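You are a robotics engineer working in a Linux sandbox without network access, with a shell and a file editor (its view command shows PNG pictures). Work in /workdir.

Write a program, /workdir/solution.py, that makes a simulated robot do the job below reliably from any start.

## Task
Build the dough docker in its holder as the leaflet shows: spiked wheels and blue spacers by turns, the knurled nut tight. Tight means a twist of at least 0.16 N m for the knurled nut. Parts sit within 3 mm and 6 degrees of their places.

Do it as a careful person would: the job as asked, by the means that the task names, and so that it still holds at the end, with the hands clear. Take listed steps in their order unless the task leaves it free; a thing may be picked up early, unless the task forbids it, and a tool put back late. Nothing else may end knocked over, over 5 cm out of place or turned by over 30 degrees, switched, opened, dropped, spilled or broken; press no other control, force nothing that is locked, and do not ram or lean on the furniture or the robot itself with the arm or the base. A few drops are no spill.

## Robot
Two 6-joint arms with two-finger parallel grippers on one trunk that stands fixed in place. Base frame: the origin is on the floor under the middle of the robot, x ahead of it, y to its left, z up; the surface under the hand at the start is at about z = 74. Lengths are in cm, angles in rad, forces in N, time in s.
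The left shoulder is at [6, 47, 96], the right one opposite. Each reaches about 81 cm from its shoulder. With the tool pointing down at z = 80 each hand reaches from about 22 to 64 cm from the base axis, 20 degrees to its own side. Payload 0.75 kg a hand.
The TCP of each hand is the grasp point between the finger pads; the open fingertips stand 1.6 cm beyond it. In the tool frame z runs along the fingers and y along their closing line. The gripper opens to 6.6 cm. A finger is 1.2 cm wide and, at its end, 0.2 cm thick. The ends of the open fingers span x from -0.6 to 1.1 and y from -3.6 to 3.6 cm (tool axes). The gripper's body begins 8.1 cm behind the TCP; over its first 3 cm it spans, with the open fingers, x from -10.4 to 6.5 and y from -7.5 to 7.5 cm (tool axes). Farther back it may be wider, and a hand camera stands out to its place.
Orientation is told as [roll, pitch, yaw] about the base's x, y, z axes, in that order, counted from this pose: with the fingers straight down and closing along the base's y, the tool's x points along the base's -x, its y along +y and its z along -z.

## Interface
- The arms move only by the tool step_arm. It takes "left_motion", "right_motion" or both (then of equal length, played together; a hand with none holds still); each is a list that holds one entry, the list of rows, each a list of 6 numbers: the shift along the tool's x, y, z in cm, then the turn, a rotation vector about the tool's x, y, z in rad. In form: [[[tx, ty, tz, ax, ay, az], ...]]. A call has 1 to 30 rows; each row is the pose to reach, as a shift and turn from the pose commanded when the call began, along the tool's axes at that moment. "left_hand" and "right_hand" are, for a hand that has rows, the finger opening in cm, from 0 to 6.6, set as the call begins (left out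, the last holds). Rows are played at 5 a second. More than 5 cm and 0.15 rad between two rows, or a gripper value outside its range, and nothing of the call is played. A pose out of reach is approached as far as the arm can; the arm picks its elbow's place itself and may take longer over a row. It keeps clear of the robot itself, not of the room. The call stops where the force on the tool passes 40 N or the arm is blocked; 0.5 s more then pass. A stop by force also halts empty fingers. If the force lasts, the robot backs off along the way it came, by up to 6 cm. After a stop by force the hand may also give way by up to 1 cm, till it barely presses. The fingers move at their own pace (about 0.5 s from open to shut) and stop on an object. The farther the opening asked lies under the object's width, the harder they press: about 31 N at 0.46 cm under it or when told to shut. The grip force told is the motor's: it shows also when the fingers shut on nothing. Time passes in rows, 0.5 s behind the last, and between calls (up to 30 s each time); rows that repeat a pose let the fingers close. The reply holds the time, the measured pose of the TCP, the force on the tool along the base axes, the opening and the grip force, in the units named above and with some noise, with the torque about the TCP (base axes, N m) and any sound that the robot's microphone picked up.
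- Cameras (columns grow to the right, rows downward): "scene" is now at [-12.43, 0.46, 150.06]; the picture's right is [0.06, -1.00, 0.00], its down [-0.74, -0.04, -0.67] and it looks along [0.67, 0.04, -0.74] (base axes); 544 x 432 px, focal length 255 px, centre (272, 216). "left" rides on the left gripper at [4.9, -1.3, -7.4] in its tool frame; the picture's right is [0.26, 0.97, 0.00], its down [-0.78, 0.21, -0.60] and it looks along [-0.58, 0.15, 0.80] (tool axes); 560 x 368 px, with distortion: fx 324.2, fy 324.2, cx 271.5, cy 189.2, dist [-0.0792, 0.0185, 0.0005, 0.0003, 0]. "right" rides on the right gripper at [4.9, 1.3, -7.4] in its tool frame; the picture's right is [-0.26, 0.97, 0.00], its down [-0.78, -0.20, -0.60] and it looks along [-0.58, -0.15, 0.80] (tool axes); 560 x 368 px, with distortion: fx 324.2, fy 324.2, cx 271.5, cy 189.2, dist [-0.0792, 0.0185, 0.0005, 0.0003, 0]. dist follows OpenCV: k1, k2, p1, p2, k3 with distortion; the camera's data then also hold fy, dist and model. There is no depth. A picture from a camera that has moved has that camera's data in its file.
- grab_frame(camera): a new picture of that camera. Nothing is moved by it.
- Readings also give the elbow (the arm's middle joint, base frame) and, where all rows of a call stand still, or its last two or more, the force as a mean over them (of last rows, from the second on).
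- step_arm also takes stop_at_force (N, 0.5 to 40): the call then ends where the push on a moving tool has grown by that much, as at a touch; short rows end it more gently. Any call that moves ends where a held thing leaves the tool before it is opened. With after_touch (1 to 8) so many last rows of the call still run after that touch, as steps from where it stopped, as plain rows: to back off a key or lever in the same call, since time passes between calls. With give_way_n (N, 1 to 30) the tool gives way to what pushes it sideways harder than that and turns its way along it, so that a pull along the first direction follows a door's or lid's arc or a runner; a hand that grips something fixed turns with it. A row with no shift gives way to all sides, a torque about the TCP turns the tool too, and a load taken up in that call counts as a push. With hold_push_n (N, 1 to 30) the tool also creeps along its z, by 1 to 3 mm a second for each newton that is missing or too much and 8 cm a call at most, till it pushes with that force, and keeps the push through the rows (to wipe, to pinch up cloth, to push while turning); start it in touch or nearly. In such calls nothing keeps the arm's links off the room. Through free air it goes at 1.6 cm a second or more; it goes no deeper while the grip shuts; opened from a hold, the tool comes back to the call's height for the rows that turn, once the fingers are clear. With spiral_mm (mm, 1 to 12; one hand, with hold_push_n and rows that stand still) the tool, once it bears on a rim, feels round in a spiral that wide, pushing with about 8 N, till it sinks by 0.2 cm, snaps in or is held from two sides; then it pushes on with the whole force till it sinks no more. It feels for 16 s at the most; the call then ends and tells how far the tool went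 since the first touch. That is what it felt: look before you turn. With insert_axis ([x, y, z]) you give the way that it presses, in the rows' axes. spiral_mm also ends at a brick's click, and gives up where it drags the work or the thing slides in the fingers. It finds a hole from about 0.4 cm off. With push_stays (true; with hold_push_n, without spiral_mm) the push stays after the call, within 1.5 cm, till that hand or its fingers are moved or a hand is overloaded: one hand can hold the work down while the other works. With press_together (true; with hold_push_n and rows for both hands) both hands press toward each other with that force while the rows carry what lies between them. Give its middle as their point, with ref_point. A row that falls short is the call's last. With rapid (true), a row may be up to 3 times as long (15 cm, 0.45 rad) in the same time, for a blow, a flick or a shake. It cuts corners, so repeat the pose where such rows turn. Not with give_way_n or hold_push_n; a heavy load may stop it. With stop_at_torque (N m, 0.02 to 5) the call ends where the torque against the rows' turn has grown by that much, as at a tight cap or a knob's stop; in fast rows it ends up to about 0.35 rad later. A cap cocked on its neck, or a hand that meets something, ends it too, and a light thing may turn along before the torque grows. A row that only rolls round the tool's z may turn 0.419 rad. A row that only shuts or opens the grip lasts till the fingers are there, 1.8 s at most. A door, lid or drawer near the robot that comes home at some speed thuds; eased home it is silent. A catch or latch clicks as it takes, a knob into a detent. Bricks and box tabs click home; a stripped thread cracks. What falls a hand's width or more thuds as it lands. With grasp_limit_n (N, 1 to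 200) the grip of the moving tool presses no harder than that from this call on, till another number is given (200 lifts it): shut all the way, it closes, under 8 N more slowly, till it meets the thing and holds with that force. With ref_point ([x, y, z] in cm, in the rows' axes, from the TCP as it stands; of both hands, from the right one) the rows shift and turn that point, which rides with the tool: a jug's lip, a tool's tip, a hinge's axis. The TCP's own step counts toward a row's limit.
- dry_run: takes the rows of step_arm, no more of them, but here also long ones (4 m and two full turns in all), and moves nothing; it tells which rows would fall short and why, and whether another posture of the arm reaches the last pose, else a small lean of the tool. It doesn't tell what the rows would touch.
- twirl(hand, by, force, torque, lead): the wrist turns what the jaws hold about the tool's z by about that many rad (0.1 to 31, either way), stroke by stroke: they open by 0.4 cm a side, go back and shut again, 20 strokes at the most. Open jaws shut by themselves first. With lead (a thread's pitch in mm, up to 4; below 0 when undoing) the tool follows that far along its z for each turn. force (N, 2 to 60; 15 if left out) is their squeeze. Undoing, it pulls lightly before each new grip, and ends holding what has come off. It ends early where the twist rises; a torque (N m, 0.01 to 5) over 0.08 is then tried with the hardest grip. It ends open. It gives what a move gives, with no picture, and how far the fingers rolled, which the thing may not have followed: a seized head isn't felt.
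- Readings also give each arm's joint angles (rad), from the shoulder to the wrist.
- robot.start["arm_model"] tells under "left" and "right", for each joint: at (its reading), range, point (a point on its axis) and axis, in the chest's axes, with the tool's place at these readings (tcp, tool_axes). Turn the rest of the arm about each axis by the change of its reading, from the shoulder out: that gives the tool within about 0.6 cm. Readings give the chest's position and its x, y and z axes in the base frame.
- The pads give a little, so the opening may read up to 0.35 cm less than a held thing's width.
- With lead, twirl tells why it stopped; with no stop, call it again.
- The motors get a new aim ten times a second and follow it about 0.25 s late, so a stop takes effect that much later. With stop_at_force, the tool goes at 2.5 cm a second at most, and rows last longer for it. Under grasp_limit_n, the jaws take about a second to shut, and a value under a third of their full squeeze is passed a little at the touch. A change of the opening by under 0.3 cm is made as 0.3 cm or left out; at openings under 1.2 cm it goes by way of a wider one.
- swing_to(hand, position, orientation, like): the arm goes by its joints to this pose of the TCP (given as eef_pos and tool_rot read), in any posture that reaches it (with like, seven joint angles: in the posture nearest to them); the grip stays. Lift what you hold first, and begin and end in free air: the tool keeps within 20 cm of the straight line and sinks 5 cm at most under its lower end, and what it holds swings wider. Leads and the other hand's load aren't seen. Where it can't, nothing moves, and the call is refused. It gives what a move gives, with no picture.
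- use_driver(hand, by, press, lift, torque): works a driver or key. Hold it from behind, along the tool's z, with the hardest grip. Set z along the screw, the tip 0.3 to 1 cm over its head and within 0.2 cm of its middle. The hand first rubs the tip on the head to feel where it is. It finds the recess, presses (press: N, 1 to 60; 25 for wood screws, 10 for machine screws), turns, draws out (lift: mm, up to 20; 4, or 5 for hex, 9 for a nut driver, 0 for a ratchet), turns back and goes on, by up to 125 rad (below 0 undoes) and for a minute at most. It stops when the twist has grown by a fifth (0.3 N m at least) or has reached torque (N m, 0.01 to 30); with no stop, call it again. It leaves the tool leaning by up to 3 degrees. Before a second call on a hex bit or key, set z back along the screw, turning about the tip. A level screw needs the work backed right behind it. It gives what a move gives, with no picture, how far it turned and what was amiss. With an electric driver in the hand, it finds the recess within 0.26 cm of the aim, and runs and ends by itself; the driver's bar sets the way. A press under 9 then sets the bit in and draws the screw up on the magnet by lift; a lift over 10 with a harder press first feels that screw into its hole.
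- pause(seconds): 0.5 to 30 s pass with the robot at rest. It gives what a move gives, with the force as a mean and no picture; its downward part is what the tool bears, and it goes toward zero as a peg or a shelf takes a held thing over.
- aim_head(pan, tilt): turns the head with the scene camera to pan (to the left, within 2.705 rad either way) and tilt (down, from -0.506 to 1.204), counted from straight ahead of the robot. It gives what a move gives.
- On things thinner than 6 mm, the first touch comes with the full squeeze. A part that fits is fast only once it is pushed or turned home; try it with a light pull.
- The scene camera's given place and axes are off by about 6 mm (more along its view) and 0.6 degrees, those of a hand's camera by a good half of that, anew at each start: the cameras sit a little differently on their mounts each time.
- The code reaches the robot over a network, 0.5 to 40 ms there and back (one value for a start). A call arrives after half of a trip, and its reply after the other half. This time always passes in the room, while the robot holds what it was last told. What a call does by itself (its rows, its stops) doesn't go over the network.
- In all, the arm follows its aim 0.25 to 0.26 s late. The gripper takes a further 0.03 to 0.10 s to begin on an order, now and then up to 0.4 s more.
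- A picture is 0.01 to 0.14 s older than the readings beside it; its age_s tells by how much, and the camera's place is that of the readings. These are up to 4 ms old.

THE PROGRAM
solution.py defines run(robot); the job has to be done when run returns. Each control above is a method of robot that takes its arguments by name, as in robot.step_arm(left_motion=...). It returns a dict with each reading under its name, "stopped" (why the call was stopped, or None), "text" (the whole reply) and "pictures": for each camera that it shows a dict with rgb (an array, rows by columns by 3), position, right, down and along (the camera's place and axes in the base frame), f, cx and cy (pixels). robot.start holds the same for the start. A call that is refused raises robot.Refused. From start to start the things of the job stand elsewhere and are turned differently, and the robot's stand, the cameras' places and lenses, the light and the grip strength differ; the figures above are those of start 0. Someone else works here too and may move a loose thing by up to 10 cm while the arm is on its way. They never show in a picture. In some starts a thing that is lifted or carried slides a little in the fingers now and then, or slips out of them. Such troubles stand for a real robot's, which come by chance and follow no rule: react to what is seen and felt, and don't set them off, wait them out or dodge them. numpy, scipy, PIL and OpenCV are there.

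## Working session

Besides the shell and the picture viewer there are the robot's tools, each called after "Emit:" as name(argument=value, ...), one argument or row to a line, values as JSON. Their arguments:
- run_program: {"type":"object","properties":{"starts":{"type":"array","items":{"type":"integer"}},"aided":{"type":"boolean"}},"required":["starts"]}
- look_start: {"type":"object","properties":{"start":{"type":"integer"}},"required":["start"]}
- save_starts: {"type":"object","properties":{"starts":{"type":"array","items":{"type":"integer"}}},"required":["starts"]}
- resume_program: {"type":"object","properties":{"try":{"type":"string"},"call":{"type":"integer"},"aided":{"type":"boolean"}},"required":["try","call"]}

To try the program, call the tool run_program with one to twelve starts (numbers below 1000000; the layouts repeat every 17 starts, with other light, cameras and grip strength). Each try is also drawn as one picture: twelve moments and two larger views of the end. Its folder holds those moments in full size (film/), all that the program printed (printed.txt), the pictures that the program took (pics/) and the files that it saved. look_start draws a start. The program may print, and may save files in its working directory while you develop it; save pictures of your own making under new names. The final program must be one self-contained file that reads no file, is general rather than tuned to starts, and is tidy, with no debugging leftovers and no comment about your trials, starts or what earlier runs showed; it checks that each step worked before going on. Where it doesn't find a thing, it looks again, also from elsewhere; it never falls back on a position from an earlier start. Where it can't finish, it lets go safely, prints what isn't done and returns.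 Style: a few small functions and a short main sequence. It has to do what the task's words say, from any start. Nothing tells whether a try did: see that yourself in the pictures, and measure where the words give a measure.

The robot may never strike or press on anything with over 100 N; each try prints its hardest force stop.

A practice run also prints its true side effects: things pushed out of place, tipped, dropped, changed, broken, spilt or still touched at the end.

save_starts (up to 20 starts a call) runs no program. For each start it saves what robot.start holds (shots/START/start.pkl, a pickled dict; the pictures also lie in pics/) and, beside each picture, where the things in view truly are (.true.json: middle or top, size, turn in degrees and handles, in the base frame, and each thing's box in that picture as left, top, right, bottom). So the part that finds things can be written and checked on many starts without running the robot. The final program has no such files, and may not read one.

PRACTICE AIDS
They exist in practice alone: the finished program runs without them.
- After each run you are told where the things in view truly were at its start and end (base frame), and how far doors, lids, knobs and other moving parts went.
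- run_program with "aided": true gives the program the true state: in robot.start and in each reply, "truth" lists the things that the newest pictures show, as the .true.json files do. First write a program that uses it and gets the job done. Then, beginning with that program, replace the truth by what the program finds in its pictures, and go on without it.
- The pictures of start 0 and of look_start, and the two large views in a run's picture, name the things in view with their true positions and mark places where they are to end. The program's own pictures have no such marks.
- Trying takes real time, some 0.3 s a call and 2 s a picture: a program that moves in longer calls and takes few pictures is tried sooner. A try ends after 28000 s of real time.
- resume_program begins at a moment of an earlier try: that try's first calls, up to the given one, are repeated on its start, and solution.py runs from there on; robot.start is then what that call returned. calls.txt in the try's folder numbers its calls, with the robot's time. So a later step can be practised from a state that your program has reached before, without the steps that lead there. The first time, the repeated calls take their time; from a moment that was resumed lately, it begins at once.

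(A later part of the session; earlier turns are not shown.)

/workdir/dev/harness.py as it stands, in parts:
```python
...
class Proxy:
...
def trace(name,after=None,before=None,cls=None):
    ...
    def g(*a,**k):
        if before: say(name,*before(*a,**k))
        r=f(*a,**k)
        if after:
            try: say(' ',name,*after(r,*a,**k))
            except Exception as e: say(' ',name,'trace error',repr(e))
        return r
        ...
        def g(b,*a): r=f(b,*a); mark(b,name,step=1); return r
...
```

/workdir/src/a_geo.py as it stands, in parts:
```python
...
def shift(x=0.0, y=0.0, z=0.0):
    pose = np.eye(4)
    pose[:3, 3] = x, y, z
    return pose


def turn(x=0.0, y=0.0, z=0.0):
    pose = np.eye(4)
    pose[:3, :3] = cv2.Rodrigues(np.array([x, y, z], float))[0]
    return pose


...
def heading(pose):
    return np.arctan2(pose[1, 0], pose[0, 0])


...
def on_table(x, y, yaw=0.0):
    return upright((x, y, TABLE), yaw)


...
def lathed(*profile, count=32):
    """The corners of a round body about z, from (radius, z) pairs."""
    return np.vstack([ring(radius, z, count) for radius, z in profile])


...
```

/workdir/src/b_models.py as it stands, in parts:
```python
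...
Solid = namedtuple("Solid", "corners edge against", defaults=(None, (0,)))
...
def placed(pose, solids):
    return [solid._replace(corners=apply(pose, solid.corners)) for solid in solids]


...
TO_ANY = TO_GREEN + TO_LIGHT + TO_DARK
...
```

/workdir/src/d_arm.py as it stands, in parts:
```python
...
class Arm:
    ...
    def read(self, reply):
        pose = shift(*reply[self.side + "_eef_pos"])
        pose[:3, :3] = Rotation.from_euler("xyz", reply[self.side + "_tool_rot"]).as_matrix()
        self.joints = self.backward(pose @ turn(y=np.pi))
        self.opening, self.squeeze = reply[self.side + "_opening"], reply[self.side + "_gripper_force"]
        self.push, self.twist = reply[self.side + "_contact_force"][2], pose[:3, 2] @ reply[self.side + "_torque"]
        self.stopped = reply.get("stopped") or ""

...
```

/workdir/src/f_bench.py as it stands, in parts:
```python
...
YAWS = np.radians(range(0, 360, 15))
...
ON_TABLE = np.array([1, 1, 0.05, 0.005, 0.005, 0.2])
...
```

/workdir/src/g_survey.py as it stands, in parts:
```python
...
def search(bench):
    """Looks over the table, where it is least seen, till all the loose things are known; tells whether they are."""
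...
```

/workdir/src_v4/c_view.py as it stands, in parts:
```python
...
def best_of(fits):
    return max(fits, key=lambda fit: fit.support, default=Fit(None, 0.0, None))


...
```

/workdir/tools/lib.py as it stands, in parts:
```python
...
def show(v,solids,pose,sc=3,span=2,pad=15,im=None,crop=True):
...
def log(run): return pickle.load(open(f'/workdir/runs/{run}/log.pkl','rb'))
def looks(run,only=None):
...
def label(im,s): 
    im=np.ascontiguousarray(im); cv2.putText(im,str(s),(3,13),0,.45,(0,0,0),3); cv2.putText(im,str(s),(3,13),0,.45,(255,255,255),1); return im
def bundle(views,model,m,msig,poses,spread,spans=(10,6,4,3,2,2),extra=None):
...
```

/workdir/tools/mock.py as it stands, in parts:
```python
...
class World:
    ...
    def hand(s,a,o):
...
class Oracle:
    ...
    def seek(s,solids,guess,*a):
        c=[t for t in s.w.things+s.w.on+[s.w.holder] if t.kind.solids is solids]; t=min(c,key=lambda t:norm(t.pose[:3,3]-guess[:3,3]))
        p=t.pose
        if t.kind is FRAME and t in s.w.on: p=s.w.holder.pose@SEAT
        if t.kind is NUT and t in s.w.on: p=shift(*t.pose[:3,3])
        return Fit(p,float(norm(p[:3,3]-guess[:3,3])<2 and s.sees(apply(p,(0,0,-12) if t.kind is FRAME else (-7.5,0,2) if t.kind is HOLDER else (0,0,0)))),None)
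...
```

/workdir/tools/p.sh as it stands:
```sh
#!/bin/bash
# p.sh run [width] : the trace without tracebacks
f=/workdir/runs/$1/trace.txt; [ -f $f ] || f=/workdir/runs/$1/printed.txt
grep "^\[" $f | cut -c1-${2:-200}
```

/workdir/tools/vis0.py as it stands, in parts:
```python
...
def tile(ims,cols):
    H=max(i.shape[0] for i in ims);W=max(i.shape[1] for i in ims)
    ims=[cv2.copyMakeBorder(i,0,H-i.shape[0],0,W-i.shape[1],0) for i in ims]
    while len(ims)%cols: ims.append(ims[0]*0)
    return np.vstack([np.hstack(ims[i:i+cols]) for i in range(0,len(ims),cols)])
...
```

```bash
cd /workdir && ctx(){ echo "=== $1"; tools/p.sh $1 190 | awk -F'[[ ]' -v a=$2 -v b=$3 '$2>=a && $2<=b'; }; ctx 040_start19 325 385; ctx 040_start28 115 235; ctx 040_start13 370 385
```

```text
=== 040_start19
[325 436s]     sink -0.05 [-0.04  0.05 -0.05] [0.3, -0.1, 1.2] 
[329 441s]   tops_stack True ([38.0, 8.5, 88.8], -150.0, 0) ([38.0, -0.5, 83.2], -90.0, 0)
[329 441s] == mark put on wheel 5
[332 449s]   measure left lean -0.3 nut [19.34 -4.32 73.91] moved 0.0 true ([18.8, -4.6, 74.7], -10.0, 0)
[335 452s]   !! step_arm None ["left hand out of reach, approached as far as the arm can: row 3 (row 3: the arm would meet the robot's body; short by 0.3 cm and 0.0 rad)"]
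[337 454s]   land [-0.1  0.2  0. ] [0.6, 3.1, 4.3] [(2.76, 0.1), (1.96, 1.5), (0.67, 1.3), (-0.01, 10.0)]
[338 456s]   shut_on 2.7 2.54 31.9
[343 462s]   find_tip [38.69  8.73 90.91] off [ 0.04 -0.25 -0.29] score 0.4
[343 462s] SETBACK the nut is not to be seen in the hand @ attempt>fit_nut>seat>seat_nut>slip_on>aim_at_tip
[345 465s]   locate_holder [38.74  1.33] -89.7 true ([38.0, 1.0, 79.4], -90.0, 0)
[347 470s]   learn_from_holder True {13: 0.9}
[347 470s]   calibrate right [38.62  1.3 ] -89.7 true ([38.0, 1.0, 79.4], -90.0, 0)
[347 470s]   search True {}
[352 480s]   find_tip [38.74  8.74 90.97] off [ 0.16 -0.06 -0.23] score 0.41
[352 480s] SETBACK the nut is not to be seen in the hand @ attempt>fit_nut>seat>seat_nut>slip_on>aim_at_tip
[354 483s]   locate_holder [38.67  1.3 ] -89.7 true ([38.0, 1.0, 79.4], -90.0, 0)
[356 489s]   learn_from_holder True {13: 0.9}
[356 489s]   calibrate right [38.63  1.29] -89.5 true ([38.0, 1.0, 79.4], -90.0, 0)
[362 505s]   land [-0.05  0.11  0.14] [1.9, 0.3, -2.4] [(5.09, 0.6), (0.27, 1.0), (0.05, 0.8), (-0.01, 8.2)]
[364 508s]   put_down [35.94 40.11]
[364 508s]   search True {'nut': 1}
[366 510s]   measure left lean 0.45 nut [36.58 40.66 73.86] moved 0.8 true ([36.0, 40.4, 74.7], 14.0, 0)
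[373 517s]   land [ 0.09 -0.11 -0.07] [1.4, -1.7, -2.9] [(0.44, 1.9), (0.14, 1.3), (-0.04, 2.8), (-0.06, 11.3)]
[374 519s]   shut_on 2.7 2.53 32.9
[379 524s]   find_tip [38.7   8.77 91.05] off [ 0.13 -0.02 -0.15] score 0.57
[379 524s]   aim_at_tip left 0.45 {2: 0.71} [-0.05  0.04  1.86] ([35.5, 3.8, 95.1], -46.0, 0) ([38.0, -0.5, 83.2], -90.0, 0)
[385 531s]   settle True [-0.05 -0.03 -0.03]
=== 040_start28
[120 242s]   land [ 0.07 -0.01  0.14] [1.8, -3.4, -0.5] [(2.79, 0.9), (1.31, 0.1), (0.18, 0.3), (-0.01, 0.4)]
[121 243s]   shut_on 1.0 0.94 20.8
[124 248s]   hand_over 0.18 [25.54  4.02 89.71] ([26.1, 4.6, 89.5], -148.0, 1)
[124 248s] == mark hand_over
[127 255s]   sight_frame {4: 0.86, 8: 0.86} [ 3.93  2.05 10.13  0.27  1.31 -0.13] in hand [ 0.01 -0.06  0.08  0.18  1.47  0.7 ] seat [44.36  9.37 91.47] ([37.9, 21.2, 93.4], 112.0, 1)
[129 258s]   sight_frame {4: 0.87, 8: 0.8} [3.07 0.01 5.31 0.23 0.39 0.03] in hand [ 0.   -0.03 -0.01  0.04  1.39  0.7 ] seat [44.37  9.38 91.31] ([40.2, 21.0, 88.6], 112.0, 1)
[136 268s]   sight_frame {4: 0.85, 8: 0.77} [ 0.34 -0.97  0.08 -3.8  -0.59  2.62] in hand [ 0.02 -0.1  -0.19 -4.04  1.22  3.41] seat [44.34  9.37 91.06] ([41.3, 18.2, 83.3], 112.0, 0)
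[136 268s]   is_seated False None
[139 272s]   sight_frame {4: 0.86, 8: 0.8} [ 2.78  0.03  4.65 -0.31  0.85 -0.13] in hand [ 0.   -0.01 -0.02 -0.53  2.8   0.76] seat [44.4   9.39 91.28] ([40.2, 20.8, 87.8], 112.0, 1)
[146 282s]   sight_frame {4: 0.84, 8: 0.74} [ 0.53 -0.82 -0.24 -3.7  -1.72  1.77] in hand [ 0.    0.03 -0.44 -4.16  1.15  2.45] seat [44.36  9.38 91.06] ([41.3, 18.2, 83.3], 112.0, 0)
[146 282s]   is_seated False None
[149 285s]   sight_frame {4: 0.87, 8: 0.79} [ 2.98  0.04  4.55 -0.01 -0.23  0.26] in hand [ 0.   -0.01 -0.02 -0.68  3.12  0.74] seat [44.35  9.38 91.3 ] ([40.1, 20.8, 87.9], 113.0, 0)
[156 295s]   sight_frame {4: 0.82, 8: 0.74} [ 0.52  0.1  -0.2  -1.28 -1.37 -1.4 ] in hand [ 0.01  0.17 -0.44 -1.93  1.83 -0.54] seat [44.38  9.37 91.06] ([41.3, 18.2, 83.3], 112.0, 1)
[156 295s]   is_seated False None
[159 299s]   sight_frame {4: 0.85, 8: 0.67} [ 3.66 -0.97  3.95 -5.09 -2.84  0.83] in hand [-0.02  0.13 -0.69 -6.13  0.96  1.79] seat [44.35  9.37 91.3 ] ([40.3, 20.9, 88.0], 112.0, 1)
[161 302s]   sight_frame {4: 0.89, 8: 0.82} [ 2.84  0.79  5.5   3.57  1.54 -2.15] in hand [ 0.01  0.02 -0.05 -2.61  2.53 -0.5 ] seat [44.35  9.39 91.32] ([40.2, 20.9, 88.6], 110.0, 4)
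[168 312s]   sight_frame {4: 0.82, 8: 0.72} [ 0.61 -0.71 -0.36 -2.92 -1.86  1.84] in hand [-0.    0.1  -0.58 -5.44  0.84  1.27] seat [44.34  9.35 91.08] ([41.3, 18.2, 83.3], 113.0, 1)
[168 312s]   is_seated False None
[171 316s]   sight_frame {4: 0.85, 8: 0.69} [ 3.42 -0.4   4.05 -2.24 -1.63  1.08] in hand [-0.01  0.13 -0.57 -4.82  1.52  0.55] seat [44.38  9.39 91.3 ] ([40.1, 20.9, 87.9], 113.0, 1)
[173 318s]   sight_frame {4: 0.88, 8: 0.69} [ 3.39  0.06  4.89  0.52 -0.26 -0.24] in hand [-0.01  0.13 -0.51 -4.11  1.59  0.17] seat [44.39  9.36 91.34] ([40.2, 21.1, 88.5], 112.0, 3)
[180 328s]   sight_frame {4: 0.81, 8: 0.78} [ 0.56  0.26  1.69  2.91 -2.19 -0.21] in hand [-0.01 -0.03  0.03 -0.81 -0.82  0.  ] seat [44.36  9.39 90.96] ([41.4, 18.4, 85.0], 112.0, 4)
[180 328s]   is_seated False None
[183 332s]   sight_frame {4: 0.84, 8: 0.85} [ 3.17  0.89  5.14  3.87 -1.28 -0.44] in hand [-0.01 -0.03  0.01 -0.73  1.08 -0.43] seat [44.36  9.41 91.3 ] ([40.0, 20.8, 88.6], 112.0, 4)
[190 342s]   sight_frame {4: 0.8, 8: 0.73} [ 0.44 -0.97 -0.22 -5.76 -1.31  1.34] in hand [-0.01  0.05 -0.54 -6.38 -0.08  0.75] seat [44.4   9.37 91.08] ([41.3, 18.1, 83.3], 112.0, 2)
[190 342s]   is_seated False None
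[193 345s]   sight_frame {4: 0.87, 8: 0.81} [ 2.79 -0.12  4.64 -1.33  0.79 -0.82] in hand [ 0.    0.01 -0.04 -2.24  2.3  -1.41] seat [44.37  9.41 91.28] ([40.3, 20.8, 87.8], 111.0, 2)
[200 355s]   sight_frame {4: 0.84, 8: 0.72} [ 0.54  0.15 -0.29  0.73 -1.68 -0.13] in hand [ 0.02  0.17 -0.47 -1.87  1.07 -1.4 ] seat [44.35  9.35 91.08] ([41.3, 18.2, 83.3], 113.0, 1)
[200 355s]   is_seated False None
[202 359s] SETBACK the frame's foot did not go into the socket @ attempt>set_frame>insert
[204 364s]   locate_holder [41.92 16.26] 111.4 true ([41.9, 16.8, 79.4], 112.0, 0)
[206 370s]   learn_from_holder True {4: 0.95}
[206 370s]   calibrate right [41.92 16.32] 111.4 true ([41.9, 16.8, 79.4], 112.0, 0)
[206 370s]   search True {'wheel': 5, 'spacer': 4, 'nut': 1}
[206 370s] == mark bring_holder
[209 382s]   sight_frame {4: 0.89, 8: 0.81} [  4.01   0.09  10.06  -7.61   0.71 -10.18] in hand [ 0.    0.06  0.03 -7.66  1.36 -9.74] seat [44.35  9.39 91.41] ([40.2, 22.0, 93.3], 102.0, 8)
[211 385s]   sight_frame {4: 0.9, 8: 0.83} [ 3.17 -0.09  5.1  -0.42  0.04 -0.05] in hand [-0.    0.06  0.02 -7.56  1.4  -9.78] seat [44.4   9.41 91.33] ([40.2, 21.1, 88.4], 112.0, 1)
[218 394s]   sight_frame {4: 0.82, 8: 0.57} [ 0.39  0.16 -0.18 -0.09 -1.19 -1.17] in hand [  0.01   0.22  -0.34  -8.16   0.16 -11.27] seat [44.37  9.37 91.12] ([41.3, 18.2, 83.3], 112.0, 0)
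[218 394s]   is_seated True None
[224 403s]   find_tip [44.39  9.48 91.21] off [-0.27  0.14  0.01] score 0.7
[224 403s] == mark set the frame in the holder
[226 408s]   measure left lean 0.43 wheel [53.92 36.49 73.91] moved 0.6 true ([54.1, 36.9, 74.7], 92.0, 0)
[233 416s]   land [-0.09  0.06 -0.02] [-2.2, 0.5, -0.5] [(0.46, 0.8), (0.14, 1.9), (-0.05, 3.9), (-0.06, 7.0)]
[234 417s]   shut_on 5.6 5.36 19.4
=== 040_start13
[372 536s]   tops_stack True ([34.0, -2.1, 88.8], -45.0, 0) ([35.6, 6.8, 83.2], 80.0, 0)
[372 536s] == mark put on wheel 5
[375 543s] SETBACK the nut is not where it was @ attempt>fit_nut>seat>seat_nut>fetch>pick>measure
[377 546s]   locate_holder [35.04  5.4 ] 79.8 true ([35.4, 5.4, 79.4], 80.0, 0)
[379 551s]   learn_from_holder True {13: 1.0}
[379 551s]   calibrate left [34.96  5.36] 80.0 true ([35.4, 5.4, 79.4], 80.0, 0)
[379 551s]   search True {'nut': 1}
[382 560s]   measure right lean 0.63 nut [ 19.7  -12.06  74.  ] moved 0.1 true ([20.1, -11.9, 74.7], 47.0, 0)
```

```bash
cd /workdir && ctx(){ echo "=== $1"; tools/p.sh $1 190 | awk -F'[[ ]' -v a=$2 -v b=$3 '$2>=a && $2<=b'; }; ctx 040_start15 170 176;  ctx 040_start15 262 276; cat > tools/t31.py <<'EOF'
import sys,re
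exec(open('/workdir/tools/lib.py').read())
for run in sorted(glob.glob('/workdir/runs/0[34]*')):
    run=run.split('/')[-1]
    try: T=open(f'/workdir/runs/{run}/trace.txt').read().split('\n')
    except: continue
    last=None
    for l in T:
        if 'sight_frame' in l: last=l
        if 'is_seated' in l and last:
            m=re.search(r'\} (\[.*?\]) in hand.*\(\[(.*?)\], (.*?), (.*?)\)',last)
            if m: print(run,l.split()[0],l.split()[3],m.group(1),'z',m.group(2).split(',')[2],'tilt',m.group(4))
EOF
python3 tools/t31.py
```

```text
=== 040_start15
[170 324s]   learn_from_holder True {12: 0.88}
[170 324s]   calibrate right [39.11 -2.  ] -103.7 true ([38.3, -2.0, 79.4], -104.0, 0)
=== 040_start15
[262 459s]     sink -0.07 [ 0.01  0.13 -0.07] [0.4, -0.2, 1.0] 
[266 464s]   tops_stack True ([40.1, 5.3, 80.5], 26.0, 0) ([37.9, -3.4, 83.2], -104.0, 0)
[266 464s] == mark put on spacer 1
[268 466s]   measure left lean 0.46 wheel [47.57 11.54 74.14] moved 0.1 true ([47.0, 11.5, 74.9], -22.0, 170)
[275 473s]   land [ 0.1   0.01 -0.18] [3.4, -2.8, -3.0] [(0.54, 0.0), (0.17, 1.2), (0.04, 1.8), (0.0, 4.6)]
[276 475s]   shut_on 5.6 5.33 32.3
040_start13 [119 True [ 0.04  0.07  0.31  0.35  0.47 -0.12] z  83.3 tilt 1
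040_start14 [192 False [ 0.47 -0.08  1.3   1.07 -1.81  1.27] z  84.8 tilt 2
040_start14 [202 False [ 0.65 -0.81 -0.54 -4.76 -2.37  0.99] z  83.3 tilt 1
040_start14 [212 False [ 0.56  0.04 -0.26 -1.84 -1.25 -1.31] z  83.4 tilt 2
040_start14 [229 False [ 0.59 -0.23  1.49  0.07 -2.51  1.05] z  85.0 tilt 2
040_start14 [239 True [ 0.42  0.12 -0.15 -0.91 -0.86 -0.88] z  83.4 tilt 1
040_start15 [143 True [ 0.06 -0.05 -0.08  0.88 -0.2   0.7 ] z  83.2 tilt 1
040_start18 [133 True [ 0.03 -0.19  0.26 -1.19 -0.24  0.11] z  83.5 tilt 1
040_start19 [59 True [-0.06  0.03  0.07  1.01 -0.57  1.18] z  83.4 tilt 1
040_start24 [59 True [ 0.03 -0.05  0.04 -0.53 -0.1  -0.54] z  83.3 tilt 1
040_start28 [136 False [ 0.34 -0.97  0.08 -3.8  -0.59  2.62] z  83.3 tilt 0
040_start28 [146 False [ 0.53 -0.82 -0.24 -3.7  -1.72  1.77] z  83.3 tilt 0
040_start28 [156 False [ 0.52  0.1  -0.2  -1.28 -1.37 -1.4 ] z  83.3 tilt 1
040_start28 [168 False [ 0.61 -0.71 -0.36 -2.92 -1.86  1.84] z  83.3 tilt 1
040_start28 [180 False [ 0.56  0.26  1.69  2.91 -2.19 -0.21] z  85.0 tilt 4
040_start28 [190 False [ 0.44 -0.97 -0.22 -5.76 -1.31  1.34] z  83.3 tilt 2
040_start28 [200 False [ 0.54  0.15 -0.29  0.73 -1.68 -0.13] z  83.3 tilt 1
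040_start28 [218 True [ 0.39  0.16 -0.18 -0.09 -1.19 -1.17] z  83.3 tilt 0
040_start33 [139 True [-0.02  0.04 -0.11  0.1  -0.75 -0.36] z  83.3 tilt 1
040_start4 [114 True [-0.03  0.09  0.22  1.05  0.15  0.1 ] z  83.5 tilt 1
040_start5 [110 False [ 0.46 -0.24 -0.58 -0.43 -2.2   0.59] z  83.2 tilt 1
040_start5 [120 True [ 0.22 -0.16 -0.32  0.73 -1.62  1.01] z  83.3 tilt 1
040_start8 [116 True [ 0.11 -0.03  0.29 -1.02 -0.83 -0.69] z  83.6 tilt 1
040_start9 [83 True [ 0.03 -0.09 -0.14 -1.32 -0.48 -0.22] z  83.2 tilt 1
```

```bash
cd /workdir && cp -r src src_v5 && cat > tools/t32.py <<'EOF'
import sys
exec(open('/workdir/tools/lib.py').read())
run='040_start24'; L=log(run); V=looks(run,[326,333,340,347,353,364]); ims=[]
def model(m): return placed(shift(z=m[0]-.02)@turn(x=np.pi/2)@shift(z=-.75),[Solid(lathed((m[1],0),(m[1],m[2])),TO_ANY),Solid(lathed((m[0],m[2]),(m[0],1.5)),TO_ANY)])
m=[1.35,.9,.5]; poses=[]
for n,v in V.items():
    e=[e for e in L if e[0]=='fit' and e[1]==n and e[9]=='topple'][0]
    t=time.time(); fits=[v.seek(model(m),on_table(*e[6][:2,3],y),ON_TABLE*(1,1,3,1,1,1),1.0) for y in YAWS[::2]]
    f=best_of(fits); poses.append(f.pose); print(n,np.array([g.support for g in fits]),np.degrees(heading(f.pose)).round(),round(time.time()-t,1),[t for t in v.truth if 'nut' in t['name']][:1])
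    ims.append(label(show(v,model(m),f.pose,5)[::-1,::-1],n))
cv2.imwrite('/workdir/v/a.png',tile(ims,3))
bundle(list(V.values()),model,m,[.1,.2,.2],poses,[1,1,.1,.005,.005,.2],(4,3,2,2))
EOF
python3 tools/t32.py
```

```text
326 [0.65 0.34 0.39 0.4  0.29 0.59 0.82 0.38 0.33 0.5  0.33 0.37] 172.0 3.3 [{'name': 'knurled nut', 'centre': [31.1, 2.7, 75.4], 'size': [2.7, 2.7, 1.5], 'yaw': -8.0, 'tilt': 90, 'foot_top_z': [73.5, 77.2]}]
333 [0.41 0.33 0.42 0.47 0.39 0.51 0.87 0.31 0.38 0.52 0.42 0.39] 171.0 3.4 [{'name': 'knurled nut', 'centre': [31.1, 2.7, 75.4], 'size': [2.7, 2.7, 1.5], 'yaw': -8.0, 'tilt': 90, 'foot_top_z': [73.5, 77.2]}]
340 [0.46 0.36 0.32 0.4  0.36 0.59 0.76 0.39 0.33 0.45 0.28 0.38] 176.0 3.6 [{'name': 'knurled nut', 'centre': [31.1, 2.7, 75.4], 'size': [2.7, 2.7, 1.5], 'yaw': -8.0, 'tilt': 90, 'foot_top_z': [73.5, 77.2]}]
347 [0.83 0.53 0.39 0.41 0.38 0.58 0.55 0.44 0.52 0.4  0.37 0.61] -8.0 3.2 [{'name': 'knurled nut', 'centre': [31.1, 2.7, 75.4], 'size': [2.7, 2.7, 1.5], 'yaw': -8.0, 'tilt': 90, 'foot_top_z': [73.5, 77.2]}]
353 [0.71 0.39 0.44 0.46 0.39 0.51 0.91 0.3  0.41 0.5  0.36 0.37] 172.0 3.4 [{'name': 'knurled nut', 'centre': [31.1, 2.7, 75.4], 'size': [2.7, 2.7, 1.5], 'yaw': -8.0, 'tilt': 90, 'foot_top_z': [73.5, 77.2]}]
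364 [0.61 0.33 0.43 0.46 0.32 0.82 0.81 0.29 0.47 0.41 0.28 0.47] 168.0 3.5 [{'name': 'knurled nut', 'centre': [31.7, 5.1, 75.3], 'size': [2.7, 2.7, 1.5], 'yaw': -11.0, 'tilt': 90, 'foot_top_z': [73.7, 77.0]}]
4 0.3 [1.35 0.85 0.5 ]
3 0.28 [1.35 0.85 0.5 ]
2 0.26 [1.35 0.84 0.5 ]
2 0.26 [1.35 0.84 0.51]
sd [0.   0.01 0.  ]
```

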